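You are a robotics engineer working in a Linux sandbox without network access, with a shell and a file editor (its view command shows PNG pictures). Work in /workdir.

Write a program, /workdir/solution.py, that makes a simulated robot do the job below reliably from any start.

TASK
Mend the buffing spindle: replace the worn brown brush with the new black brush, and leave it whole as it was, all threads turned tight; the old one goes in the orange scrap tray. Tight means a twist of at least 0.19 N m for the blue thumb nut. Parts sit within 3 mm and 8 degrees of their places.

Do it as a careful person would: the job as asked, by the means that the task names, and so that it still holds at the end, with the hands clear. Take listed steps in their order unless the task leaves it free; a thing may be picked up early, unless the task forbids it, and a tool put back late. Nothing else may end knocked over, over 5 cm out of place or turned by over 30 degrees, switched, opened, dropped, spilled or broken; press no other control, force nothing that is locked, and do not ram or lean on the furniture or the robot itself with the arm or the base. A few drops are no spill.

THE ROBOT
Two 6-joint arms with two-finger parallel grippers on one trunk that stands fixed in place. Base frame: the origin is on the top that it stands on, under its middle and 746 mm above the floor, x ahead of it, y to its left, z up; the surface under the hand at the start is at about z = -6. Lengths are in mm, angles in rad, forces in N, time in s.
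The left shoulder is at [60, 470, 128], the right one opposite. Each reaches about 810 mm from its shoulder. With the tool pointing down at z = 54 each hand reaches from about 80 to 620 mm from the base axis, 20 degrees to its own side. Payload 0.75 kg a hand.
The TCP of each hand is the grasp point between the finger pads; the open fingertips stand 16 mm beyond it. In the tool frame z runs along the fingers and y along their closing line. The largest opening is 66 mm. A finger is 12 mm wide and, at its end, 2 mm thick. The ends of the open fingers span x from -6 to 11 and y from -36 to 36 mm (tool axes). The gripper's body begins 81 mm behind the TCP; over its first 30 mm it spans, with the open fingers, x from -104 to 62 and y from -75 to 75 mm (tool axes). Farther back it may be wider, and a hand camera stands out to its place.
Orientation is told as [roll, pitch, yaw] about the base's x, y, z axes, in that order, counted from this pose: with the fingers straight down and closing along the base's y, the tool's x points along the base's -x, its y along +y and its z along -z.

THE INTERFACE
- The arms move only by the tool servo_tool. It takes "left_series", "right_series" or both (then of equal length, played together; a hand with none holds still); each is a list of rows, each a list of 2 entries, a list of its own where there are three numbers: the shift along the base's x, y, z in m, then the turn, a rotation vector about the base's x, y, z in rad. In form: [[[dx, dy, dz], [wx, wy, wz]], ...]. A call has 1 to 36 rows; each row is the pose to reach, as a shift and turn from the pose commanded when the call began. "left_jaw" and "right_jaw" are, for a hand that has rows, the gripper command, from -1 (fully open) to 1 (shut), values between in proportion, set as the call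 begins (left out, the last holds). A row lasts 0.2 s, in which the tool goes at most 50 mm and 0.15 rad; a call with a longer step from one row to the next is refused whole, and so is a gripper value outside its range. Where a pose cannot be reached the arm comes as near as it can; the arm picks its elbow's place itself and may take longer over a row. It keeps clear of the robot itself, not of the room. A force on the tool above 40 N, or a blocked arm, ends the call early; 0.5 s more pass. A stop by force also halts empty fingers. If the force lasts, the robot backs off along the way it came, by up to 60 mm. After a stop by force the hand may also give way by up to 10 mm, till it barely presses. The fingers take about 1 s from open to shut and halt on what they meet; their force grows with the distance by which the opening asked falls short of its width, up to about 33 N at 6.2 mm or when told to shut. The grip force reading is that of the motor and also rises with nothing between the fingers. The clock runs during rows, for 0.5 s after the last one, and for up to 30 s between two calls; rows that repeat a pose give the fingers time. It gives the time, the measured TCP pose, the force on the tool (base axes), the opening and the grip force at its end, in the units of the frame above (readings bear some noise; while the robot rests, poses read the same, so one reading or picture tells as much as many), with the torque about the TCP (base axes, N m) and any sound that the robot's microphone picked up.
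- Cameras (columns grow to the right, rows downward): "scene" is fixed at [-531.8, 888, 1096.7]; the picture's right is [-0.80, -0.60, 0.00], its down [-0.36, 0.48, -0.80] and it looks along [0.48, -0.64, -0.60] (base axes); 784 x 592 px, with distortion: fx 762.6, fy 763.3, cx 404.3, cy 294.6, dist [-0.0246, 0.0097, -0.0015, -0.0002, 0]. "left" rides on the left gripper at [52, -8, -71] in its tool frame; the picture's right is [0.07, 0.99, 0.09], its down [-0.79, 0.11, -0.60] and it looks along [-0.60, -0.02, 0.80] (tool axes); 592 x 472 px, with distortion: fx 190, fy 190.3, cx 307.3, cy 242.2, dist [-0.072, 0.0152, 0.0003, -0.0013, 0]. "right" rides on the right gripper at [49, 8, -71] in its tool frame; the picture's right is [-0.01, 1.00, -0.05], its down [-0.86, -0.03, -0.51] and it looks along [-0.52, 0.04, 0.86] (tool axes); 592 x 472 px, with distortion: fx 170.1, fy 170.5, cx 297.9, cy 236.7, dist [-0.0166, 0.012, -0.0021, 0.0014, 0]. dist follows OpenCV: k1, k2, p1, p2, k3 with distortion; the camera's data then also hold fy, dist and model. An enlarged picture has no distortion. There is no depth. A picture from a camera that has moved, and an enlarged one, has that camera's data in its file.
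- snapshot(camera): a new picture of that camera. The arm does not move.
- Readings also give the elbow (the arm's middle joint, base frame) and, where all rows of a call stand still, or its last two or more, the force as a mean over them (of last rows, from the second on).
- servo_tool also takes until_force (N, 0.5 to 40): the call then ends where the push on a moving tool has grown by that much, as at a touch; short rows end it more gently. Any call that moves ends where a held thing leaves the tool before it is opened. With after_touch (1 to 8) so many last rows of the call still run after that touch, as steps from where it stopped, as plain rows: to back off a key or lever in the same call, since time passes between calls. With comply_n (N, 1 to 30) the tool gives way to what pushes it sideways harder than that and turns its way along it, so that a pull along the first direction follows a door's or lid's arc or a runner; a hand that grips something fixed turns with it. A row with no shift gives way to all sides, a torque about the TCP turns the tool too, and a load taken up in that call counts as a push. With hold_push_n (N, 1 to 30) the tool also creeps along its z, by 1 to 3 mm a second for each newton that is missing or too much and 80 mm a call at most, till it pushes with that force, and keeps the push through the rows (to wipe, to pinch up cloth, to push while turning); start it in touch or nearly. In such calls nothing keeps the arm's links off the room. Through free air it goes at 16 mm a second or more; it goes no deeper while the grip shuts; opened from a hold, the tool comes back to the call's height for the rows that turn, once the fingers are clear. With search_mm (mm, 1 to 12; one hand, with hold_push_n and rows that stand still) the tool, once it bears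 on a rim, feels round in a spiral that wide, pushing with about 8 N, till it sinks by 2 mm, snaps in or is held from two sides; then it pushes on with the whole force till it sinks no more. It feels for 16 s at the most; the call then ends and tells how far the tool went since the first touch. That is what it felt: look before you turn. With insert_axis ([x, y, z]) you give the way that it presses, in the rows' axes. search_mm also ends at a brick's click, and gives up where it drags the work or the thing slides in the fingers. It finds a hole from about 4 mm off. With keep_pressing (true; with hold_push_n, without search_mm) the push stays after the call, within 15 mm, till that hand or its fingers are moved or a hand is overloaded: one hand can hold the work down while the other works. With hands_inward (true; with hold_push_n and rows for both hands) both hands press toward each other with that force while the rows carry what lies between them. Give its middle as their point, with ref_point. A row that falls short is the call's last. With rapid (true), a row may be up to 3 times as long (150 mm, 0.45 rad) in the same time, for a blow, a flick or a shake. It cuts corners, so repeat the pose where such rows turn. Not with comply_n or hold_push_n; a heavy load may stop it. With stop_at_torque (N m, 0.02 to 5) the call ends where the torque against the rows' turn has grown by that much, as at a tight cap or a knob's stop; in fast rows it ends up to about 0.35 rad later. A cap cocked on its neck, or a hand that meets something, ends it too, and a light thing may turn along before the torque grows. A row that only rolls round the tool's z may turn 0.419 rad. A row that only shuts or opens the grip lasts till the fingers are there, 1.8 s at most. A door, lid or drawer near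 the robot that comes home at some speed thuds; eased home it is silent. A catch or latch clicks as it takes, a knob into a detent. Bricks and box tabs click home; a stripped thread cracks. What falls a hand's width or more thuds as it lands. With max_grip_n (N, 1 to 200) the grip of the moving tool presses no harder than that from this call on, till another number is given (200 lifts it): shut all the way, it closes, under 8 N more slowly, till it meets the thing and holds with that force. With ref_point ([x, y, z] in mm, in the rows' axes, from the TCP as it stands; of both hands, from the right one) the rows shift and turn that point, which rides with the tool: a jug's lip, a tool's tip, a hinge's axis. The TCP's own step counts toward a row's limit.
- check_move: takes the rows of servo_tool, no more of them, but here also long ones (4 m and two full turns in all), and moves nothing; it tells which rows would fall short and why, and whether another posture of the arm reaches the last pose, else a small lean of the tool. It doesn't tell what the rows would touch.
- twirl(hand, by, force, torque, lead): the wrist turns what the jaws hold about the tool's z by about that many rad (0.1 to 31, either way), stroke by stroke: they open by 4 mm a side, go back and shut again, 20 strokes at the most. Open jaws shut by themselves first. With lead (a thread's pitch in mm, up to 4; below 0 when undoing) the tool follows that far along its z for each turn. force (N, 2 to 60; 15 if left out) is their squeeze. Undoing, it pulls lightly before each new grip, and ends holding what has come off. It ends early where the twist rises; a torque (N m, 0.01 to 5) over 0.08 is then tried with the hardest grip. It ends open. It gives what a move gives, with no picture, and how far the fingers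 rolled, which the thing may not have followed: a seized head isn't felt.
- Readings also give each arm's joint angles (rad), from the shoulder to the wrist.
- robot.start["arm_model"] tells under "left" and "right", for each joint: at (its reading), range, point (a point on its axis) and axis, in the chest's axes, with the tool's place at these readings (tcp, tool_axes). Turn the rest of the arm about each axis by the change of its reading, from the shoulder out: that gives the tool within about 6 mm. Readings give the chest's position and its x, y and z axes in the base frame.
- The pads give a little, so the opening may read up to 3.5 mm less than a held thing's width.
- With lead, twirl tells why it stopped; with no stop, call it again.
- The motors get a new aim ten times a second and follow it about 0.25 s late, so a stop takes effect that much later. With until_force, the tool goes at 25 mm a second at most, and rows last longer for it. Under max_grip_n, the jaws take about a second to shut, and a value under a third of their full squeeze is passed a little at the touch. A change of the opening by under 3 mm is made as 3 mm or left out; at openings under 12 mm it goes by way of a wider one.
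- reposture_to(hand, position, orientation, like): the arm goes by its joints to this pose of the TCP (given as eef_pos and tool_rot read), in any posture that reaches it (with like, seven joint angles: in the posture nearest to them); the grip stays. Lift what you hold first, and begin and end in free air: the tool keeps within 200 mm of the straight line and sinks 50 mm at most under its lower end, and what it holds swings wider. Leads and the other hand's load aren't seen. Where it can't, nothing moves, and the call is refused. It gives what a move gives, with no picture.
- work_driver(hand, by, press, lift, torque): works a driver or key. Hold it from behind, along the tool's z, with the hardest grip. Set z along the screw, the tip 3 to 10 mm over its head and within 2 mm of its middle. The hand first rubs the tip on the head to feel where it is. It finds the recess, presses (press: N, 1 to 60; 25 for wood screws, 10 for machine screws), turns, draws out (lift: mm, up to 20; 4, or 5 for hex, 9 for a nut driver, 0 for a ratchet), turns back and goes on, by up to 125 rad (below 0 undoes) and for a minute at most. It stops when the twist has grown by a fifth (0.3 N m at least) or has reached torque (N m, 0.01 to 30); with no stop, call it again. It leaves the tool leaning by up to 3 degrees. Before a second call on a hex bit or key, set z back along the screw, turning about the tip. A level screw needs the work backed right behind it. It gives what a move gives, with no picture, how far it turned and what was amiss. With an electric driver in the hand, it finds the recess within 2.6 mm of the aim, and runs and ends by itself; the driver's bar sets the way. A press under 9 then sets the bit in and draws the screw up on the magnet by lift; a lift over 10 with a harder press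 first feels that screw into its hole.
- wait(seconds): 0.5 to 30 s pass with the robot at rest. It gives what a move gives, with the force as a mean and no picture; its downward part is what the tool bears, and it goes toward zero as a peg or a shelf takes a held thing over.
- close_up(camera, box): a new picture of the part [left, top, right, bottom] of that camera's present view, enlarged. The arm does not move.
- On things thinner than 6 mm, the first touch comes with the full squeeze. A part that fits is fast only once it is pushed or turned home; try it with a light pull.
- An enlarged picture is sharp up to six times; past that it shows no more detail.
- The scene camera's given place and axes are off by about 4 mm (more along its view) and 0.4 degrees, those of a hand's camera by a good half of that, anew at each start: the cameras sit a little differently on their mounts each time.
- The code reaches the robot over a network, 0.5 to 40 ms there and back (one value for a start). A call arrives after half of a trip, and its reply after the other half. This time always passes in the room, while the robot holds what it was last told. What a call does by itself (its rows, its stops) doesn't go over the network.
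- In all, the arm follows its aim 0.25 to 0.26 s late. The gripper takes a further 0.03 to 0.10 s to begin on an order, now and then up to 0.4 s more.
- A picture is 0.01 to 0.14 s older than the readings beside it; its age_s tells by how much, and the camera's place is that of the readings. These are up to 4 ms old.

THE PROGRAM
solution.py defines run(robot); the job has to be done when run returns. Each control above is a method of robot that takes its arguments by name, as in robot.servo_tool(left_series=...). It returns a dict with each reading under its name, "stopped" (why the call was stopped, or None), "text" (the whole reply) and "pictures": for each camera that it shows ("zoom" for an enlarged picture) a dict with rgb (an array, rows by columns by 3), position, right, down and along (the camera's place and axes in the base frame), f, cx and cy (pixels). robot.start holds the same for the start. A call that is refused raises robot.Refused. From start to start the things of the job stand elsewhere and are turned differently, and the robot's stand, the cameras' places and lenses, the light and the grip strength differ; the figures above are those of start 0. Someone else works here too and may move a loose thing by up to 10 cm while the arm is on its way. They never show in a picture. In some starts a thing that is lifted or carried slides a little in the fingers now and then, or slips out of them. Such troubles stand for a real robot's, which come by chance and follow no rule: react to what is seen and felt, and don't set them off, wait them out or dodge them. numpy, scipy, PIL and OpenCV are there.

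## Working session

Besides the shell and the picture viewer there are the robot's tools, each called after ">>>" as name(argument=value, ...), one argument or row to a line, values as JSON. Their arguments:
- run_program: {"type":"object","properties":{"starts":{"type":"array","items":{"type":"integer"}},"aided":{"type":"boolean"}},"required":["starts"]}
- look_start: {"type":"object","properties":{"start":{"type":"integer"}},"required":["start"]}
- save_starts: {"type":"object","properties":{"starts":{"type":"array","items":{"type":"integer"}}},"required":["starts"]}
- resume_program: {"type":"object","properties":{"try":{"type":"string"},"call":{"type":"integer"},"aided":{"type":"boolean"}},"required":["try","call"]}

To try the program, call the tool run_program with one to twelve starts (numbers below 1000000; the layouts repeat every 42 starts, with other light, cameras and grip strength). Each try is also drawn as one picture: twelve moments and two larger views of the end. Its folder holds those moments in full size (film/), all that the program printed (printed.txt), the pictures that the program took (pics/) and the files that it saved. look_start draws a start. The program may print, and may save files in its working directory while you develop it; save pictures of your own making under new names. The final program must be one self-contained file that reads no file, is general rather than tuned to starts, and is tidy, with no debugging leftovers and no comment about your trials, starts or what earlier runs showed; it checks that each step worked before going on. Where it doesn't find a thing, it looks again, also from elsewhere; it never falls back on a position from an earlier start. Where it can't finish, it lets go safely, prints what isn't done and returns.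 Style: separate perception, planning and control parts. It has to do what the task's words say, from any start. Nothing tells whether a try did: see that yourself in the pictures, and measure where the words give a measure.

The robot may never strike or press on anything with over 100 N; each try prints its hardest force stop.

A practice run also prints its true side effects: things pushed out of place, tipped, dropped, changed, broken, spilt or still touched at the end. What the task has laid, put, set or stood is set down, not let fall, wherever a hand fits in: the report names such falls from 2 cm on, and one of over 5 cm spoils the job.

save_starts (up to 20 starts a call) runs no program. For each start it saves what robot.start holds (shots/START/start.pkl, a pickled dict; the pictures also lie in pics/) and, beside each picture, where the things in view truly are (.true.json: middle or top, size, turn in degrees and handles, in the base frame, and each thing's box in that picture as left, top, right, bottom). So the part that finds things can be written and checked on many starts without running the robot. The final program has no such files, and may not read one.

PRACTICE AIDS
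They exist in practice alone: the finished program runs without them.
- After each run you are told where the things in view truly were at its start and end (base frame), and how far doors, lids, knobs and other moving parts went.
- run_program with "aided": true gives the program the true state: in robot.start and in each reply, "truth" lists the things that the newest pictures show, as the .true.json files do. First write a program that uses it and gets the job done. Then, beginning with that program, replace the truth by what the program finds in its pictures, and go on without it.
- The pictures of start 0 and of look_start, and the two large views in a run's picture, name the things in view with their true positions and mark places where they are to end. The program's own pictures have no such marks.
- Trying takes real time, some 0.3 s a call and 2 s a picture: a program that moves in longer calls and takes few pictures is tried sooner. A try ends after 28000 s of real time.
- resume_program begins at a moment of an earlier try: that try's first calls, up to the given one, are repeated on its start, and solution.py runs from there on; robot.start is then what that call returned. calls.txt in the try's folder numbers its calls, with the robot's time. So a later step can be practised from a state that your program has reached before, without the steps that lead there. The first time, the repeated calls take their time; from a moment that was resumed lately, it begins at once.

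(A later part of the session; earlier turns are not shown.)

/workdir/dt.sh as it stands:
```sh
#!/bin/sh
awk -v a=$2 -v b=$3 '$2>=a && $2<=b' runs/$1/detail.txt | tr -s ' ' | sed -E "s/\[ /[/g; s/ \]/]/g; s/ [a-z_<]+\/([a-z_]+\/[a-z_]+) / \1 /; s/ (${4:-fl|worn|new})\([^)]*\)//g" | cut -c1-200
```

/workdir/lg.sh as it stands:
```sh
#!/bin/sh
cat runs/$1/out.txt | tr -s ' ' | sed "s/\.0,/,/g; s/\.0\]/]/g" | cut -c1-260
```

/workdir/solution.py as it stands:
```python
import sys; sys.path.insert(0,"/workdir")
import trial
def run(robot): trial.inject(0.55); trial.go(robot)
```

>>> run_program(
  starts=[105,107,109,111,113,115,117,120,121,124],
  aided=true,
)

```text
start 105: the program ran to its end; ended at 827 s after 562 calls; force stops 0; side effects: bs worn was dropped, not set down; picture: runs/035_start105/film.png
truly, at the start (base frame, mm): buffing spindle middle [256.0, -16.0, 63.0], turned -128.0 degrees; cotton buffing wheel middle [256.0, -16.0, 35.0], turned -128.0 degrees; steel spacer middle [256.0, -16.0, 55.0], turned -128.0 degrees; new black brush middle [301.0, 215.0, 23.0], turned -112.0 degrees; clamp flange middle [256.0, -16.0, 109.0], turned -128.0 degrees; blue thumb nut middle [256.0, -16.0, 124.0], turned 0.0 degrees; worn brown brush middle [256.0, -16.0, 81.0], turned -128.0 degrees; scrap top [361.0, -247.0, -2.0], turned -92.0 degrees; orange scrap tray middle [361.0, -247.0, 9.0], turned -92.0 degrees; brush board middle [353.0, 239.0, 4.0], turned -70.0 degrees; leaflet middle [605.0, -47.0, 126.0], turned -89.0 degrees; red lead middle [352.0, -454.0, -4.0]; red plug middle [245.0, -516.0, 0.0], turned 131.0 degrees; red plug middle [363.0, -543.0, 0.0], turned 174.0 degrees
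truly, at the end (base frame, mm): buffing spindle middle [256.0, -16.0, 63.0], turned -128.0 degrees; cotton buffing wheel middle [256.0, -16.0, 35.0], turned -128.0 degrees; steel spacer middle [256.0, -17.0, 55.0], turned -128.0 degrees; new black brush middle [301.0, 215.0, 23.0], turned -112.0 degrees; clamp flange middle [145.0, -137.0, 0.0], turned -121.0 degrees; blue thumb nut middle [219.0, -177.0, 1.0], turned -99.0 degrees; worn brown brush middle [256.0, -16.0, 81.0], turned -124.0 degrees; scrap top [361.0, -247.0, -2.0], turned -92.0 degrees; red lead middle [352.0, -454.0, -4.0]; red plug middle [245.0, -516.0, 0.0], turned 131.0 degrees; white plug middle [191.0, 524.0, 0.0], turned -61.0 degrees; orange scrap tray middle [361.0, -247.0, 9.0], turned -92.0 degrees; brush board middle [353.0, 239.0, 4.0], turned -70.0 degrees; white plug middle [176.0, 552.0, 0.0], turned -171.0 degrees; red plug middle [363.0, -543.0, 0.0], turned 174.0 degrees; white lead middle [266.0, 583.0, -4.0]

start 107: the program ran to its end; ended at 1146 s after 801 calls; force stops 1, the hardest at 40 N; side effects: none; picture: runs/035_start107/film.png
truly, at the start (base frame, mm): buffing spindle middle [391.0, 98.0, 61.0], turned -131.0 degrees; cotton buffing wheel middle [391.0, 98.0, 33.0], turned -131.0 degrees; new black brush middle [285.0, 265.0, 21.0], turned 15.0 degrees; clamp flange middle [391.0, 98.0, 108.0], turned -131.0 degrees; blue thumb nut middle [391.0, 98.0, 123.0], turned -131.0 degrees; worn brown brush middle [391.0, 98.0, 80.0], turned -131.0 degrees; scrap top [354.0, -147.0, -6.0], turned -91.0 degrees; orange scrap tray middle [354.0, -147.0, 5.0], turned -91.0 degrees; brush board middle [335.0, 321.0, 1.0], turned -91.0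 degrees; leaflet middle [614.0, 70.0, 123.0], turned -90.0 degrees; white plug middle [264.0, 526.0, -4.0], turned -57.0 degrees; red plug middle [291.0, -450.0, -4.0], turned 77.0 degrees; white lead middle [322.0, 606.0, -7.0]; white plug middle [224.0, 590.0, -4.0], turned 99.0 degrees
truly, at the end (base frame, mm): buffing spindle middle [390.0, 100.0, 61.0], turned -130.0 degrees; cotton buffing wheel middle [390.0, 100.0, 33.0], turned -130.0 degrees; new black brush middle [390.0, 100.0, 80.0], turned 10.0 degrees; clamp flange middle [390.0, 100.0, 108.0], turned -50.0 degrees; blue thumb nut middle [390.0, 100.0, 123.0], turned 80.0 degrees; worn brown brush middle [352.0, -143.0, 16.0], turned -167.0 degrees; scrap top [355.0, -147.0, -6.0], turned -91.0 degrees; red plug middle [291.0, -450.0, -4.0], turned 77.0 degrees; brush board middle [335.0, 321.0, 1.0], turned -91.0 degrees; red plug middle [243.0, -511.0, -4.0], turned -104.0 degrees; white plug middle [264.0, 526.0, -4.0], turned -57.0 degrees; red lead middle [354.0, -512.0, -7.0]; white plug middle [224.0, 590.0, -4.0], turned 99.0 degrees; orange scrap tray middle [355.0, -147.0, 5.0], turned -91.0 degrees; white lead middle [322.0, 606.0, -7.0]

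start 109: the program ran to its end; ended at 642 s after 419 calls; force stops 0; side effects: none; picture: runs/035_start109/film.png
truly, at the start (base frame, mm): buffing spindle middle [329.0, -65.0, 69.0], turned -74.0 degrees; cotton buffing wheel middle [329.0, -65.0, 40.0], turned -74.0 degrees; new black brush middle [361.0, 119.0, 27.0], turned -19.0 degrees; clamp flange middle [329.0, -65.0, 118.0], turned -74.0 degrees; blue thumb nut middle [329.0, -65.0, 135.0], turned 146.0 degrees; worn brown brush middle [329.0, -65.0, 89.0], turned -74.0 degrees; scrap top [367.0, -252.0, -1.0], turned -101.0 degrees; brush board middle [322.0, 146.0, 7.0], turned -104.0 degrees; orange scrap tray middle [367.0, -252.0, 10.0], turned -101.0 degrees; leaflet middle [579.0, -128.0, 128.0], turned -85.0 degrees; red plug middle [210.0, -505.0, 1.0], turned 159.0 degrees
truly, at the end (base frame, mm): buffing spindle middle [329.0, -65.0, 69.0], turned -74.0 degrees; cotton buffing wheel middle [329.0, -65.0, 40.0], turned -74.0 degrees; new black brush middle [361.0, 119.0, 27.0], turned -19.0 degrees; clamp flange middle [255.0, -183.0, 2.0], turned -23.0 degrees; blue thumb nut middle [189.0, -152.0, 4.0], turned 4.0 degrees; worn brown brush middle [329.0, -65.0, 89.0], turned -74.0 degrees; scrap top [367.0, -252.0, -1.0], turned -101.0 degrees; red plug middle [210.0, -505.0, 1.0], turned 159.0 degrees; white plug middle [213.0, 499.0, 1.0], turned -106.0 degrees; white lead middle [321.0, 499.0, -2.0]; orange scrap tray middle [367.0, -252.0, 10.0], turned -101.0 degrees; white plug middle [252.0, 563.0, 1.0], turned -119.0 degrees; red lead middle [276.0, -583.0, -2.0]; red plug middle [168.0, -610.0, 1.0], turned -92.0 degrees; brush board middle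 [322.0, 146.0, 7.0], turned -104.0 degrees

start 111: the program ran to its end; ended at 358 s after 256 calls; force stops 0; side effects: none; picture: runs/035_start111/film.png
truly, at the start (base frame, mm): buffing spindle middle [286.0, 69.0, 66.0], turned -112.0 degrees; cotton buffing wheel middle [286.0, 69.0, 37.0], turned -112.0 degrees; new black brush middle [431.0, 282.0, 25.0], turned 34.0 degrees; clamp flange middle [286.0, 69.0, 113.0], turned -112.0 degrees; blue thumb nut middle [286.0, 69.0, 129.0], turned -138.0 degrees; worn brown brush middle [286.0, 69.0, 84.0], turned -112.0 degrees; scrap top [354.0, -237.0, -2.0], turned -100.0 degrees; orange scrap tray middle [354.0, -237.0, 9.0], turned -100.0 degrees; brush board middle [385.0, 284.0, 6.0], turned -85.0 degrees; leaflet middle [620.0, 115.0, 127.0], turned -90.0 degrees; red plug middle [279.0, -474.0, 0.0], turned 27.0 degrees
truly, at the end (base frame, mm): buffing spindle middle [286.0, 69.0, 66.0], turned -111.0 degrees; cotton buffing wheel middle [286.0, 69.0, 37.0], turned -111.0 degrees; new black brush middle [431.0, 282.0, 25.0], turned 34.0 degrees; clamp flange middle [286.0, 69.0, 113.0], turned -111.0 degrees; blue thumb nut middle [171.0, 388.0, 3.0], turned 49.0 degrees; worn brown brush middle [286.0, 69.0, 84.0], turned -111.0 degrees; scrap top [354.0, -237.0, -2.0], turned -100.0 degrees; red plug middle [279.0, -474.0, 0.0], turned 27.0 degrees; white lead middle [308.0, 517.0, -3.0]; brush board middle [385.0, 284.0, 6.0], turned -85.0 degrees; red plug middle [215.0, -530.0, 0.0], turned 37.0 degrees; orange scrap tray middle [354.0, -237.0, 9.0], turned -100.0 degrees; white plug middle [219.0, 585.0, 0.0], turned -141.0 degrees; red lead middle [308.0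, -570.0, -5.0]; white plug middle [306.0, 610.0, 0.0], turned 28.0 degrees

start 113: the program ran to its end; ended at 1018 s after 698 calls; force stops 0; side effects: none; picture: runs/035_start113/film.png
truly, at the start (base frame, mm): buffing spindle middle [346.0, 81.0, 71.0], turned -62.0 degrees; cotton buffing wheel middle [346.0, 81.0, 42.0], turned -62.0 degrees; steel spacer middle [346.0, 81.0, 62.0], turned -62.0 degrees; new black brush middle [405.0, 289.0, 29.0], turned -92.0 degrees; clamp flange middle [346.0, 81.0, 120.0], turned -62.0 degrees; blue thumb nut middle [346.0, 81.0, 137.0], turned -177.0 degrees; worn brown brush middle [346.0, 81.0, 91.0], turned -62.0 degrees; scrap top [367.0, -145.0, 2.0], turned -56.0 degrees; orange scrap tray middle [367.0, -145.0, 14.0], turned -56.0 degrees; brush board middle [353.0, 275.0, 9.0], turned -81.0 degrees; leaflet middle [606.0, -12.0, 130.0], turned -93.0 degrees; red lead middle [355.0, -445.0, 0.0]; red plug middle [267.0, -474.0, 3.0], turned -71.0 degrees
truly, at the end (base frame, mm): buffing spindle middle [347.0, 81.0, 71.0], turned -61.0 degrees; cotton buffing wheel middle [347.0, 81.0, 42.0], turned -61.0 degrees; steel spacer middle [347.0, 81.0, 62.0], turned -59.0 degrees; new black brush middle [347.0, 81.0, 91.0], turned 125.0 degrees; clamp flange middle [347.0, 81.0, 120.0], turned -76.0 degrees; blue thumb nut middle [347.0, 81.0, 136.0], turned 65.0 degrees; worn brown brush middle [371.0, -144.0, 24.0], turned -101.0 degrees; scrap top [367.0, -145.0, 2.0], turned -56.0 degrees; red plug middle [267.0, -474.0, 3.0], turned -71.0 degrees; red lead middle [355.0, -445.0, 0.0]; red plug middle [287.0, -517.0, 3.0], turned -70.0 degrees; brush board middle [353.0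, 275.0, 9.0], turned -81.0 degrees; white plug middle [276.0, 583.0, 3.0], turned -41.0 degrees; orange scrap tray middle [367.0, -145.0, 14.0], turned -56.0 degrees; white plug middle [145.0, 628.0, 3.0], turned -82.0 degrees; white lead middle [266.0, 671.0, 0.0]

start 115: the program ran to its end; ended at 1071 s after 740 calls; force stops 1, the hardest at 40 N; side effects: none; picture: runs/035_start115/film.png
truly, at the start (base frame, mm): buffing spindle middle [219.0, -79.0, 64.0], turned -89.0 degrees; cotton buffing wheel middle [219.0, -79.0, 34.0], turned -89.0 degrees; steel spacer middle [219.0, -79.0, 55.0], turned -89.0 degrees; new black brush middle [325.0, 150.0, 22.0], turned -121.0 degrees; clamp flange middle [219.0, -79.0, 113.0], turned -89.0 degrees; blue thumb nut middle [219.0, -79.0, 128.0], turned -89.0 degrees; worn brown brush middle [219.0, -79.0, 83.0], turned -89.0 degrees; scrap top [298.0, -290.0, -5.0], turned -93.0 degrees; white plug middle [282.0, 454.0, -4.0], turned -108.0 degrees; white plug middle [312.0, 497.0, -4.0], turned -103.0 degrees; orange scrap tray middle [298.0, -290.0, 6.0], turned -93.0 degrees; white lead middle [387.0, 454.0, -7.0]; leaflet middle [574.0, -170.0, 123.0], turned -96.0 degrees; red plug middle [187.0, -593.0, -4.0], turned -92.0 degrees
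truly, at the end (base frame, mm): buffing spindle middle [219.0, -82.0, 64.0], turned -90.0 degrees; cotton buffing wheel middle [218.0, -82.0, 34.0], turned -88.0 degrees; steel spacer middle [219.0, -82.0, 55.0], turned -89.0 degrees; new black brush middle [219.0, -82.0, 83.0], turned -143.0 degrees; clamp flange middle [218.0, -82.0, 113.0], turned -90.0 degrees; blue thumb nut middle [219.0, -82.0, 128.0], turned 172.0 degrees; worn brown brush middle [300.0, -289.0, 17.0], turned 55.0 degrees; scrap top [299.0, -295.0, -5.0], turned -92.0 degrees; white plug middle [282.0, 454.0, -4.0], turned -108.0 degrees; orange scrap tray middle [299.0, -295.0, 6.0], turned -92.0 degrees; white plug middle [312.0, 497.0, -4.0], turned -103.0 degrees; white lead middle [387.0, 454.0, -7.0]; red plug middle [187.0, -593.0, -4.0], turned -92.0 degrees; brush board middle [373.0, 141.0, 2.0], turned -92.0 degrees; red plug middle [130.0, -619.0, -4.0], turned 61.0 degrees; red lead middle [239.0, -642.0, -7.0]

start 117: the program ran to its end; ended at 656 s after 422 calls; force stops 0; side effects: none; picture: runs/035_start117/film.png
truly, at the start (base frame, mm): buffing spindle middle [354.0, 87.0, 67.0], turned -32.0 degrees; cotton buffing wheel middle [354.0, 87.0, 39.0], turned -32.0 degrees; steel spacer middle [354.0, 87.0, 59.0], turned -32.0 degrees; new black brush middle [288.0, 295.0, 28.0], turned -36.0 degrees; clamp flange middle [354.0, 87.0, 114.0], turned -32.0 degrees; blue thumb nut middle [354.0, 87.0, 128.0], turned -32.0 degrees; worn brown brush middle [354.0, 87.0, 86.0], turned -32.0 degrees; scrap top [334.0, -188.0, 2.0], turned -67.0 degrees; orange scrap tray middle [334.0, -188.0, 13.0], turned -67.0 degrees; brush board middle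 [328.0, 286.0, 8.0], turned -88.0 degrees; leaflet middle [582.0, 131.0, 130.0], turned -87.0 degrees; red lead middle [296.0, -432.0, 0.0]
truly, at the end (base frame, mm): buffing spindle middle [354.0, 87.0, 67.0], turned -32.0 degrees; cotton buffing wheel middle [354.0, 87.0, 39.0], turned -32.0 degrees; steel spacer middle [354.0, 87.0, 59.0], turned -32.0 degrees; new black brush middle [288.0, 295.0, 28.0], turned -36.0 degrees; clamp flange middle [218.0, 222.0, 4.0], turned -175.0 degrees; blue thumb nut middle [198.0, 143.0, 6.0], turned -175.0 degrees; worn brown brush middle [354.0, 87.0, 86.0], turned -32.0 degrees; scrap top [334.0, -188.0, 2.0], turned -67.0 degrees; red plug middle [192.0, -439.0, 3.0], turned -86.0 degrees; red lead middle [296.0, -432.0, 0.0]; brush board middle [328.0, 286.0, 8.0], turned -88.0 degrees; red plug middle [232.0, -486.0, 3.0], turned 93.0 degrees; orange scrap tray middle [334.0, -188.0, 13.0], turned -67.0 degrees

start 120: the program ran to its end; ended at 608 s after 399 calls; force stops 0; side effects: none; picture: runs/035_start120/film.png
truly, at the start (base frame, mm): buffing spindle middle [298.0, 126.0, 66.0], turned -88.0 degrees; cotton buffing wheel middle [298.0, 126.0, 37.0], turned -88.0 degrees; steel spacer middle [298.0, 126.0, 57.0], turned -88.0 degrees; new black brush middle [314.0, 297.0, 25.0], turned -15.0 degrees; clamp flange middle [298.0, 126.0, 113.0], turned -88.0 degrees; blue thumb nut middle [298.0, 126.0, 131.0], turned -178.0 degrees; worn brown brush middle [298.0, 126.0, 85.0], turned -88.0 degrees; scrap top [362.0, -153.0, -2.0], turned -100.0 degrees; brush board middle [314.0, 334.0, 5.0], turned -92.0 degrees; orange scrap tray middle [362.0, -153.0, 8.0], turned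 -100.0 degrees; leaflet middle [592.0, 117.0, 126.0], turned -86.0 degrees
truly, at the end (base frame, mm): buffing spindle middle [298.0, 125.0, 66.0], turned -88.0 degrees; cotton buffing wheel middle [298.0, 125.0, 37.0], turned -88.0 degrees; steel spacer middle [298.0, 125.0, 57.0], turned -88.0 degrees; new black brush middle [314.0, 297.0, 25.0], turned -15.0 degrees; clamp flange middle [248.0, 179.0, 8.0], turned 165.0 degrees; blue thumb nut middle [139.0, 170.0, 2.0], turned 114.0 degrees; worn brown brush middle [298.0, 125.0, 85.0], turned -88.0 degrees; scrap top [362.0, -153.0, -2.0], turned -100.0 degrees; red plug middle [307.0, -406.0, -1.0], turned 134.0 degrees; brush board middle [314.0, 334.0, 5.0], turned -92.0 degrees; red plug middle [242.0, -473.0, -1.0], turned -107.0 degrees; red lead middle [355.0, -482.0, -4.0]; orange scrap tray middle [362.0, -153.0, 8.0], turned -100.0 degrees

start 121: the program ran to its end; ended at 1073 s after 697 calls; force stops 0; side effects: none; picture: runs/035_start121/film.png
truly, at the start (base frame, mm): buffing spindle middle [363.0, 73.0, 71.0], turned -123.0 degrees; cotton buffing wheel middle [363.0, 73.0, 41.0], turned -123.0 degrees; steel spacer middle [363.0, 73.0, 62.0], turned -123.0 degrees; new black brush middle [368.0, 230.0, 28.0], turned 57.0 degrees; clamp flange middle [363.0, 73.0, 121.0], turned -123.0 degrees; blue thumb nut middle [363.0, 73.0, 137.0], turned -123.0 degrees; worn brown brush middle [363.0, 73.0, 91.0], turned -123.0 degrees; scrap top [366.0, -176.0, 0.0], turned -88.0 degrees; orange scrap tray middle [366.0, -176.0, 10.0], turned -88.0 degrees; brush board middle [373.0, 276.0, 8.0], turned -89.0 degrees; leaflet middle [628.0, -41.0, 129.0],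 turned -89.0 degrees; red lead middle [305.0, -451.0, -2.0]; red plug middle [208.0, -450.0, 2.0], turned -58.0 degrees
truly, at the end (base frame, mm):

start 124: the program ran to its end; ended at 1086 s after 767 calls; force stops 0; side effects: bs worn was dropped, not set down; picture: runs/035_start124/film.png
truly, at the start (base frame, mm): buffing spindle middle [233.0, -52.0, 69.0], turned -52.0 degrees; cotton buffing wheel middle [233.0, -52.0, 40.0], turned -52.0 degrees; new black brush middle [358.0, 139.0, 28.0], turned 40.0 degrees; clamp flange middle [233.0, -52.0, 116.0], turned -52.0 degrees; blue thumb nut middle [233.0, -52.0, 133.0], turned -90.0 degrees; worn brown brush middle [233.0, -52.0, 88.0], turned -52.0 degrees; scrap top [269.0, -286.0, 1.0], turned -81.0 degrees; white lead middle [330.0, 513.0, -1.0]; white plug middle [272.0, 438.0, 3.0], turned 152.0 degrees; orange scrap tray middle [269.0, -286.0, 12.0], turned -81.0 degrees; white plug middle [225.0, 493.0, 3.0], turned 127.0 degrees; leaflet middle [558.0, -164.0, 129.0], turned -92.0 degrees; red lead middle [264.0, -583.0, -1.0]; red plug middle [160.0, -565.0, 3.0], turned 102.0 degrees; red plug middle [185.0, -634.0, 3.0], turned 121.0 degrees; brush board middle [320.0, 140.0, 8.0], turned -93.0 degrees
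truly, at the end (base frame, mm): buffing spindle middle [233.0, -52.0, 69.0], turned -52.0 degrees; cotton buffing wheel middle [233.0, -52.0, 40.0], turned -52.0 degrees; new black brush middle [233.0, -51.0, 88.0], turned 7.0 degrees; clamp flange middle [234.0, -51.0, 116.0], turned -47.0 degrees; blue thumb nut middle [233.0, -52.0, 132.0], turned 1.0 degrees; worn brown brush middle [273.0, -288.0, 23.0], turned 156.0 degrees; scrap top [268.0, -289.0, 1.0], turned -82.0 degrees; white plug middle [272.0, 438.0, 3.0], turned 152.0 degrees; orange scrap tray middle [268.0, -289.0, 12.0], turned -82.0 degrees; white plug middle [225.0, 493.0, 3.0], turned 127.0 degrees; white lead middle [330.0, 513.0, -1.0]; red plug middle [160.0, -565.0, 3.0], turned 102.0 degrees; red lead middle [264.0, -583.0, -1.0]; brush board middle [320.0, 140.0, 8.0], turned -93.0 degrees; red plug middle [185.0, -634.0, 3.0], turned 121.0 degrees; leaflet middle [558.0, -164.0, 129.0], turned -92.0 degrees
```

```bash
cd /workdir; cp main.py solution.py; for d in runs/035*; do echo "## $d"; tr -s ' ' < $d/out.txt | grep -E 'INJECT|Trouble|Not done|mended|Error|File|!!' | grep -v "injected drop" | sed -E 's/the commanded pose is now the measured one//; s/stopped in row . \(\w+ hand\)://; s/the held thing left the tool;//' | uniq -c | tr -s ' ' | cut -c1-170; done
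```

```text
## runs/035_start105
 1 295 INJECT thumb nut [ 220.1 -131.1 182.2] w 0.0 nut(182,-217,1 t0)
 1 480 INJECT worn brush [274.7 -78.4 202.9] w 0.0 worn(256,-16,81 t0)
 4 Trouble in putting the worn brush in the tray: the worn brush isn't to be seen
 1 Not done: putting the worn brush in the tray; mounting the new brush; mounting the flange; mounting the nut; tightening the nut
## runs/035_start107
 1 323 INJECT flange [287.3 101.8 179.5] w 0.0 nut(227,159,-1 t0) fl(231,171,13 t0)
 1 378 !! left [160.3 112.9 8.6] the force on the tool passed its limit at 40 N (the readings are from after the stop); fl(168,112,-3 t0)
 1 Trouble in taking off the flange: the force on the tool passed its limit at 40 N (the readings are from after the stop); 
 1 634 INJECT new brush [277.4 265.3 177.4] w 0.0 new(283,266,21 t0)
 1 753 !! left [226.2 132.5 177.3] heard: thud fl(206,125,-3 t0)
 1 754 INJECT flange [226.2 132.5 177.3] w 0.0 
 1 878 INJECT thumb nut [218.4 164. 173.2] w 0.0 nut(226,163,-1 t0)
 1 The spindle is mended, with the nut tightened to 0.35 N m.
## runs/035_start109
 1 322 !! right [ 217.1 -226.7 197.7] heard: thud fl(255,-183,2 t180)
 1 324 INJECT flange [ 216.8 -227.1 197.6] w 0.0 
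 4 Trouble in taking off the flange: the flange isn't to be seen
 1 Not done: taking off the flange; putting the worn brush in the tray; mounting the new brush; mounting the flange; mounting the nut; tightening the nut
## runs/035_start111
 1 253 !! left [167.6 185.6 104.7] heard: thud nut(193,396,11 t69)
 1 255 INJECT thumb nut [167.1 185.9 102.7] w 0.0 nut(171,388,3 t0)
 1 281 !! left [167.3 387.9 58.5] left hand out of reach, approached as far as the arm can: row 1 (row 1: the arm would meet the robot's body; short by 1.0 mm and 0.227 r
 1 282 !! left [166.8 387.4 57.7] left hand out of reach, approached as far as the arm can: row 2 (row 2: the arm would meet the robot's body; short by 0.0 mm and 0.157 r
 1 285 !! left [169.2 388.5 53.4] left hand out of reach, approached as far as the arm can: row 2 (row 2: the arm would meet the robot's body; short by 2.0 mm and 0.052 r
 1 286 !! left [169.2 388.5 53.4] left hand out of reach, approached as far as the arm can: row 1 (row 1: the arm would meet the robot's body; short by 6.0 mm and 0.07 ra
 1 287 !! left [169.2 388.5 53.4] left hand out of reach, approached as far as the arm can: row 1 (row 1: the arm would meet the robot's body; short by 6.0 mm and 0.07 ra
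 1 288 !! left [169.2 388.5 53.4] left hand out of reach, approached as far as the arm can: row 1 (row 1: the arm would meet the robot's body; short by 6.0 mm and 0.07 ra
 1 288 !! left [169.2 388.5 53.4] left hand out of reach, approached as far as the arm can: row 1 (row 1: the arm would meet the robot's body; short by 5.0 mm and 0.07 ra
 1 289 !! left [169.2 388.5 53.4] left hand out of reach, approached as far as the arm can: row 1 (row 1: the arm would meet the robot's body; short by 6.0 mm and 0.07 ra
 1 290 !! left [169.2 388.5 53.4] left hand out of reach, approached as far as the arm can: row 1 (row 1: the arm would meet the robot's body; short by 4.0 mm and 0.087 r
 1 291 !! left [169.2 388.5 53.4] left hand out of reach, approached as far as the arm can: row 1 (row 1: the arm would meet the robot's body; short by 4.0 mm and 0.017 r
 1 Trouble in taking off the nut: the fingers didn't get round the thumb nut
 1 300 !! left [171.5 386.2 61.4] left hand out of reach, approached as far as the arm can: row 1 (row 1: the arm would meet the robot's body; short by 0.0 mm and 0.087 r
 1 301 !! left [170.6 385.7 60.9] left hand out of reach, approached as far as the arm can: row 3 (row 3: the arm would meet the robot's body; short by 0.0 mm and 0.349 r
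 1 305 !! left [171.3 386.1 51.2] left hand out of reach, approached as far as the arm can: row 4 (row 4: the arm would meet the robot's body; short by 7.0 mm and 0.017 r
 2 306 !! left [171.3 386.1 51.2] left hand out of reach, approached as far as the arm can: row 1 (row 1: the arm would meet the robot's body; short by 5.0 mm and 0.052 r
 1 307 !! left [171.3 386.1 51.2] left hand out of reach, approached as far as the arm can: row 1 (row 1: the arm would meet the robot's body; short by 5.0 mm and 0.052 r
 1 308 !! left [171.3 386.1 51.2] left hand out of reach, approached as far as the arm can: row 1 (row 1: the arm would meet the robot's body; short by 5.0 mm and 0.052 r
 1 309 !! left [171.3 386.1 51.2] left hand out of reach, approached as far as the arm can: row 1 (row 1: the arm would meet the robot's body; short by 5.0 mm and 0.052 r
 1 310 !! left [171.3 386.1 51.2] left hand out of reach, approached as far as the arm can: row 1 (row 1: the arm would meet the robot's body; short by 4.0 mm and 0.017 r
 1 310 !! left [170.7 386.6 49.3] left hand out of reach, approached as far as the arm can: row 2 (row 2: the arm would meet the robot's body; short by 3.0 mm and 0.07 ra
 1 Trouble in taking off the nut: the fingers didn't get round the thumb nut
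 1 320 !! left [173.9 385.2 61.3] left hand out of reach, approached as far as the arm can: row 2 (row 2: the arm would meet the robot's body; short by 1.0 mm and 0.419 r
 1 321 !! left [173.1 385.9 61.4] left hand out of reach, approached as far as the arm can: row 3 (row 3: the arm would meet the robot's body; short by 1.0 mm and 0.279 r
 1 325 !! left [172.4 386.4 49. ] left hand out of reach, approached as far as the arm can: row 4 (row 4: the arm would meet the robot's body; short by 5.0 mm and 0.017 r
 1 326 !! left [172.4 386.4 49. ] left hand out of reach, approached as far as the arm can: row 1 (row 1: the arm would meet the robot's body; short by 6.0 mm and 0.017 r
 1 327 !! left [172.4 386.4 49. ] left hand out of reach, approached as far as the arm can: row 1 (row 1: the arm would meet the robot's body; short by 6.0 mm and 0.017 r
 1 327 !! left [172.4 386.4 49. ] left hand out of reach, approached as far as the arm can: row 1 (row 1: the arm would meet the robot's body; short by 5.0 mm and 0.017 r
 1 328 !! left [172.4 386.4 49. ] left hand out of reach, approached as far as the arm can: row 1 (row 1: the arm would meet the robot's body; short by 6.0 mm and 0.017 r
 1 329 !! left [172.4 386.4 49. ] left hand out of reach, approached as far as the arm can: row 1 (row 1: the arm would meet the robot's body; short by 7.0 mm and 0.017 r
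 1 330 !! left [172.5 386.3 47.8] left hand out of reach, approached as far as the arm can: row 1 (row 1: the arm would meet the robot's body; short by 3.0 mm and 0.035 r
 1 331 !! left [172.5 386.3 47.8] left hand out of reach, approached as far as the arm can: row 1 (row 1: the arm would meet the robot's body; short by 5.0 mm and 0.087 r
 1 Trouble in taking off the nut: the fingers didn't get round the thumb nut
 1 340 !! left [171.8 387.9 62. ] left hand out of reach, approached as far as the arm can: row 1 (row 1: the arm would meet the robot's body; short by 0.0 mm and 0.087 r
 1 341 !! left [171.8 388.6 60.9] left hand out of reach, approached as far as the arm can: row 3 (row 3: the arm would meet the robot's body; short by 0.0 mm and 0.349 r
 1 345 !! left [172.3 387. 48.8] left hand out of reach, approached as far as the arm can: row 4 (row 4: the arm would meet the robot's body; short by 4.0 mm and 0.017 ra
 1 345 !! left [172.3 387.1 48.7] left hand out of reach, approached as far as the arm can: row 1 (row 1: the arm would meet the robot's body; short by 6.0 mm and 0.017 r
 1 346 !! left [172.3 387.1 48.7] left hand out of reach, approached as far as the arm can: row 1 (row 1: the arm would meet the robot's body; short by 5.0 mm and 0.017 r
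 1 347 !! left [172.3 387.1 48.7] left hand out of reach, approached as far as the arm can: row 1 (row 1: the arm would meet the robot's body; short by 5.0 mm and 0.017 r
 1 348 !! left [172.3 387.1 48.7] left hand out of reach, approached as far as the arm can: row 1 (row 1: the arm would meet the robot's body; short by 5.0 mm and 0.017 r
 1 348 !! left [172.3 387.1 48.7] left hand out of reach, approached as far as the arm can: row 1 (row 1: the arm would meet the robot's body; short by 7.0 mm and 0.017 r
 1 349 !! left [172.3 387.1 48.7] left hand out of reach, approached as far as the arm can: row 1 (row 1: the arm would meet the robot's body; short by 4.0 mm and 0.017 r
 1 350 !! left [172.3 387.1 48.7] left hand out of reach, approached as far as the arm can: row 1 (row 1: the arm would meet the robot's body; short by 4.0 mm and 0.07 ra
 1 Trouble in taking off the nut: the fingers didn't get round the thumb nut
 1 Not done: taking off the nut; taking off the flange; putting the worn brush in the tray; mounting the new brush; mounting the flange; mounting the nut; tightening the 
## runs/035_start113
 1 276 !! left [221. 192.4 128.6] heard: thud nut(228,191,6 t0)
 1 277 INJECT thumb nut [220.9 192.5 126.6] w 0.0 
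 1 370 INJECT flange [158.1 133.1 50.3] w 0.0 fl(162,133,5 t0)
 1 613 !! left [310.4 212.7 213.7] heard: thud new(383,366,25 t14)
 1 614 INJECT new brush [310.2 212.8 213.1] w 0.0 
 1 The spindle is mended, with the nut tightened to 0.35 N m.
## runs/035_start115
 1 354 INJECT flange [ 102.5 -198.5 55. ] w 0.0 fl(111,-200,-3 t0)
 1 396 !! right [ 102.2 -201. 10.7] the force on the tool passed its limit at 40 N (the readings are from after the stop); fl(106,-200,-3 t0)
 1 Trouble in taking off the flange: the force on the tool passed its limit at 40 N (the readings are from after the stop); 
 1 523 INJECT worn brush [ 260.1 -192.6 212.9] w 0.0 worn(280,-160,24 t169) TRAY(299,-295,6 t0)
 1 The spindle is mended, with the nut tightened to 0.50 N m.
## runs/035_start117
 1 285 !! left [201.6 141.8 82.5] heard: thud nut(200,143,6 t0)
 1 286 INJECT thumb nut [201.3 142. 81.8] w 0.0 
 1 376 !! left [197.9 224.7 107.6] heard: thud fl(218,222,4 t180)
 1 377 INJECT flange [198.1 224.8 106. ] w 0.0 
 4 Trouble in taking off the flange: the flange isn't to be seen
 1 Not done: taking off the flange; putting the worn brush in the tray; mounting the new brush; mounting the flange; mounting the nut; tightening the nut
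## runs/035_start120
 1 306 !! left [213.6 219.2 187.2] heard: thud fl(248,179,8 t138)
 1 307 INJECT flange [213.3 219.5 187.8] w 0.0 
 4 Trouble in taking off the flange: the flange isn't to be seen
 1 Not done: taking off the flange; putting the worn brush in the tray; mounting the new brush; mounting the flange; mounting the nut; tightening the nut
## runs/035_start121
 1 461 INJECT worn brush [204.1 18.3 91.2] w 0.0 worn(208,17,19 t0)
 1 579 !! left [277. 154.2 216.2] heard: thud fl(236,236,3 t0) new(269,205,19 t1)
 1 580 INJECT new brush [276.1 153.9 216.5] w 0.0 
 1 716 !! left [229.7 239.8 194.2] heard: thud fl(232,240,156 t0)
 1 717 INJECT flange [229.7 239.8 194.2] w 0.0 
 4 Trouble in mounting the flange: the flange isn't to be seen
 1 Not done: mounting the flange; mounting the nut; tightening the nut
## runs/035_start124
 1 326 INJECT flange [230.1 -49. 154.3] w 6.8 
 1 455 INJECT worn brush [ 272.4 -279.1 219.4] w 0.0 worn(249,-311,23 t180) TRAY(270,-289,12 t0)
 1 669 !! right [ 115.4 -171.1 185.7] heard: thud fl(118,-174,3 t0)
 1 670 INJECT flange [ 114.8 -170.9 186.2] w 0.0 
 1 791 INJECT thumb nut [231.1 -65.2 187.5] w 0.0 nut(179,-189,5 t0)
 1 The spindle is mended, with the nut tightened to 0.35 N m.
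```

```bash
cd /workdir; ./lg.sh 035_start107 | awk '$1>=290 && $1<=440' | cut -c1-150; ./dt.sh 035_start107 366 379 'worn|new'| cut -c1-140; ./lg.sh 035_start115 | awk '$1>=350 && $1<=420 || $1>1020' | cut -c1-150;  ./dt.sh 035_start115 388 397 'worn|new'| cut -c1-140
```

```text
297 measure l flange [383.3 97.7 113.2] d [-0.7 -0.1 1.4] t0.4 k0.990 miss-0.1 
304 grasp [ 1.2 -0.4 7.1] lean 0.00 w26.8 
319 taken [384.6 96.9 157.2] F -1.1 fl(392,98,144 t0)
323 INJECT flange [287.3 101.8 179.5] w 0.0 nut(227,159,-1 t0) fl(231,171,13 t0)
329 lowfit #15 0.12 [ 15.3 -15.5 6.4] 
331 measure l flange FAIL [287.3 101.8 1.3] k0.990 miss-0.1 
345 measure l flange [223.6 170.6 18. ] d [-0.8 4.4 8.5] t0.0 k1.005 miss0.0 
355 grasp [-0.4 0.1 7.4] lean 0.00 w26.8 
359 taken [222.7 173.1 48.6] F -4.3 fl(230,172,36 t0)
364 inhand True [-1.1 -0.1 7.4] [ 0.1 -0.3] 0.87 fl(168,110,44 t1)
378 !! left [160.3 112.9 8.6] stopped in row 2 (left hand): the force on the tool passed its limit at 40 N (the readings are from after the stop); the
386 inhand True [-1.5 -0.2 7.5] [1. 0.3] 0.87 fl(167,115,38 t1)
402 lowered -0.1 [161.2 112.5 8.8] F [2, 1, 11, 13, 8] fl(169,110,-3 t0)
406 released 
412 measure l flange [161.4 110.5 1.8] d [-0. -0.6 0.5] t0.2 k0.998 miss0.0 
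420 grasp [ 1. -0.5 8. ] lean 0.00 w26.2 
424 taken [160.8 112.1 33.4] F -2.6 fl(168,113,21 t0)
425 inhand True [ 1. -0.1 8.3] [-0.2 -0.2] 0.87 fl(168,113,38 t0)
246 366 feel/slide [160.1 110.8 46.5] [0.5 -0.3] q0.0 lag [1 13 18 -2 -21 2] F [0 -2 2] M0.00 w26.8 fl(168,110,35 t1 y-68)
247 368 feel/slide [159.9 112.2 36.7] [0.4 0.] q0.0 lag [0 21 18 -2 -24 -4] F [0 -1 2] M0.00 w26.8 fl(167,111,25 t0 y-68)
248 370 feel/slide [159.3 112.9 28.3] [0.1 0.2] q-0.0 lag [-1 22 14 4 -22 -15] F [-1 2 1] M-0.06 w26.8 fl(167,112,16 t0 y-68)
249 372 feel/slide [159.7 114.2 18.7] [0.2 0.6] q-0.0 lag [0 23 12 -2 -23 -6] F [0 0 2] M-0.06 w26.8 fl(167,113,7 t0 y-68)
250 373 feel/slide [159.8 115.2 13.1] [0.2 1.] q-0.0 lag [1 17 7 -3 -10 -6] F [1 -1 2] M-0.09 w26.8 fl(167,114,1 t1 y-68)
251 375 feel/slide [159.5 115.2 8.9] [-0. 1.1] q-0.0 lag [0 14 8 1 -11 -11] F [0 1 3] M-0.03 w26.8 fl(167,114,-3 t1 y-68)
252 377 feel/slide [160.3 113.1 8.5] [0.1 1.1] q-0.0 lag [0 6 2 -2 -5 -16] F [-2 6 11] M-0.15 w26.2 fl(168,112,-3 t0 y-66)
253 378 lower_/feel [160.3 112.9 8.6] [0.1 1.1] q0.0 lag [0 -4 3 -2 2 10] F [0 -2 3] M0.07 w26.2 fl(168,112,-3 t0 y-64)
cal [2.3 2.3] [-30.4 -7.2 2.6 93.2 17.9 34.2] [-20.7 -9.7 5.3 52.1 24.8 -3.1]
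354 INJECT flange [ 102.5 -198.5 55. ] w 0.0 fl(111,-200,-3 t0)
Trouble in taking off the flange: injected drop
369 measure r flange [ 107.4 -199.4 4.2] d [ 4.9 -1. 1.1] t0.2 k1.004 miss0.3 
377 grasp [0.4 0.7 6.4] lean 0.00 w27.2 
381 taken [ 107.6 -202.9 33.2] F -4.2 fl(111,-203,20 t0)
382 inhand True [-1.4 0. 6.6] [0.4 0.3] 0.85 fl(108,-200,38 t0)
396 !! right [ 102.2 -201. 10.7] stopped in row 4 (right hand): the force on the tool passed its limit at 40 N (the readings are from after the stop);
Trouble in taking off the flange: stopped in row 4 (right hand): the force on the tool passed its limit at 40 N (the readings are from after the stop)
404 inhand True [-1.3 -0. 6.5] [1.1 0. ] 0.86 fl(107,-199,39 t0)
418 lowered 0.4 [ 102.4 -201.1 10.6] F [1, 3, 19, 21, 5] fl(106,-201,-3 t0)
Trouble in putting the worn brush in the tray: injected drop
1034 twist stop [10, 34, 42] nut(219,-82,128 t0) fl(218,-82,113 t0) new(219,-82,83 t0) SP(219,-82,64 t0 y-90)
1037 leave [4, 5, 6, 4, 5, 10, 34, 42] 
1044 measure r thumb nut [214.9 -81.5 137.2] d [ 1.8 -1.8 -0.5] t0.1 k0.998 miss-0.2 
1044 rundown [ 5.7 4.8 4.3 2.8 1.4 0.4 -0.7] 
1067 leave [2, 4, 2, 30, 36, 28, 36, 70] 
1067 == 9 clearing the hand call 738 
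The spindle is mended, with the nut tightened to 0.50 N m.
256 388 feel/slide [102.3 -199.3 29.8] [-0.1 -0.2] q0.0 lag [-2 23 12 2 -27 -5] F [1 1 1] M-0.02 w26.3 fl(106,-198,16 t0 y-74)
257 390 feel/slide [101.7 -201.3 21.3] [-0.2 -0.5] q-0.0 lag [-1 24 13 2 -27 -11] F [0 3 3] M0.04 w26.3 fl(106,-200,8 t0 y-73)
258 392 feel/slide [101.8 -201.8 16.4] [-0.2 -0.8] q-0.0 lag [-1 18 5 2 -13 -11] F [0 2 2] M0.06 w26.3 fl(106,-201,3 t1 y-73)
259 393 feel/slide [102.4 -201.6 12.1] [-0.1 -1.] q0.0 lag [0 17 3 -2 -11 2] F [1 3 3] M-0.07 w26.3 fl(106,-201,-1 t1 y-74)
260 395 feel/slide [101.8 -201.4 10.7] [-0.2 -1.] q-0.0 lag [3 10 2 -1 -6 -13] F [-1 -4 13] M0.19 w26.3 fl(106,-201,-3 t0 y-73)
261 396 feel/slide [102.2 -201. 10.7] [-0.2 -0.7] q0.0 lag [1 -4 1 1 -1 8] F [0 -1 6] M-0.08 w26.3 fl(106,-200,-3 t0 y-75)
```

```bash
cd /workdir; cat > solution.py <<'E'
def run(robot):
    def do(tag,row,n=1,**k):
        r=robot.servo_tool(left_series=[row]*n,**k)
        t={t['name']:t for t in r.get('truth',[])}
        print(tag,'M%.2f'%r['left_moment'][2],'F%.0f'%r['left_wrist_force'][2],*[int(t[n]['yaw']) for n in('blue thumb nut','buffing spindle') if n in t],*[l for l in r['text'].split('\n') if 'heard' in l],end='|')
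    do('press',[[0,0,-0.003],[0,0,0]])
    for i in range(30): do('',[[0,0,0],[0,0,-0.06]])
E
./lg.sh 035_start121 | tail -22 | cut -c1-120 | grep -v lowfit
```

```text
Trouble in mounting the flange: the flange isn't to be seen
985 measure l new brush [360.3 71. 113.6] d [ 0.1 -0.1 -0.1] t0.1 k1.001 miss0.1 
994 measure l flange FAIL [229.7 239.8 8.7] k1.001 miss0.1 
1008 measure l flange FAIL [270.1 241.1 12.7] k1.001 miss0.1 
1033 measure l flange FAIL [270.3 241.2 12.6] k1.001 miss0.1 
1061 measure l flange FAIL [270.1 241.2 12.6] k1.001 miss0.1 
Trouble in mounting the flange: the flange isn't to be seen
1069 == 7 clearing the hand call 696 
Not done: mounting the flange; mounting the nut; tightening the nut
```

>>> resume_program(
  try="033_start102",
  call=616,
  aided=true,
)

```text
start 102: the program ran to its end; ended at 898 s after 31 calls; force stops 0; side effects: bs nut is still touched; picture: runs/036_start102/film.png
truly, at the start (base frame, mm): buffing spindle middle [253.0, 21.0, 67.0], turned -58.0 degrees; cotton buffing wheel middle [253.0, 21.0, 38.0], turned -58.0 degrees; new black brush middle [393.0, 293.0, 26.0], turned 167.0 degrees; clamp flange middle [253.0, 21.0, 114.0], turned -58.0 degrees; blue thumb nut middle [253.0, 21.0, 132.0], turned -137.0 degrees; worn brown brush middle [253.0, 21.0, 86.0], turned -58.0 degrees; scrap top [331.0, -156.0, -1.0], turned -56.0 degrees; brush board middle [393.0, 254.0, 6.0], turned -78.0 degrees; orange scrap tray middle [331.0, -156.0, 11.0], turned -56.0 degrees; leaflet middle [594.0, 63.0, 128.0], turned -86.0 degrees; red plug middle [255.0, -434.0, 1.0], turned 45.0 degrees; red plug middle [193.0, -498.0, 1.0], turned 68.0 degrees
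truly, at the end (base frame, mm): buffing spindle middle [263.0, 22.0, 67.0], turned -73.0 degrees; cotton buffing wheel middle [263.0, 21.0, 38.0], turned -72.0 degrees; new black brush middle [262.0, 22.0, 86.0], turned 117.0 degrees; clamp flange middle [263.0, 21.0, 114.0], turned -56.0 degrees; blue thumb nut middle [263.0, 22.0, 130.0], turned 106.0 degrees; worn brown brush middle [329.0, -152.0, 21.0], turned -58.0 degrees; scrap top [331.0, -156.0, -1.0], turned -56.0 degrees; orange scrap tray middle [331.0, -156.0, 11.0], turned -56.0 degrees; brush board middle [393.0, 254.0, 6.0], turned -78.0 degrees; red plug middle [255.0, -434.0, 1.0], turned 45.0 degrees; leaflet middle [594.0, 63.0, 128.0], turned -86.0 degrees; red plug middle [193.0, -498.0, 1.0], turned 68.0 degrees; red lead middle [296.0, -525.0, -3.0]
press M0.37 F15 131 -55| M0.40 F9 128 -55| M0.43 F10 124 -55| M0.86 F9 124 -55| M0.83 F10 124 -55| M0.76 F7 124 -55| M0.65 F10 122 -57| M1.04 F8 122 -57| M0.76 F7 118 -61| M1.08 F7 118 -61| M0.36 F8 118 -61| M0.52 F9 117 -62| M0.59 F10 116 -62| M0.64 F9 116 -63| M0.64 F9 115 -64| M0.59 F8 114 -65| M0.71 F8 113 -66| M0.91 F8 111 -67| M1.22 F12 111 -68| M1.03 F6 106 -72| M-0.05 F9 106 -73| M0.12 F6 106 -73| M0.20 F6 106 -73| M0.24 F6 106 -73| M0.28 F9 106 -73| M0.41 F7 106 -73| M0.48 F5 106 -73| M-0.02 F5 107 -73| M0.04 F9 106 -73| M0.09 F5 106 -73| M0.12 F3 106 -73|
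```

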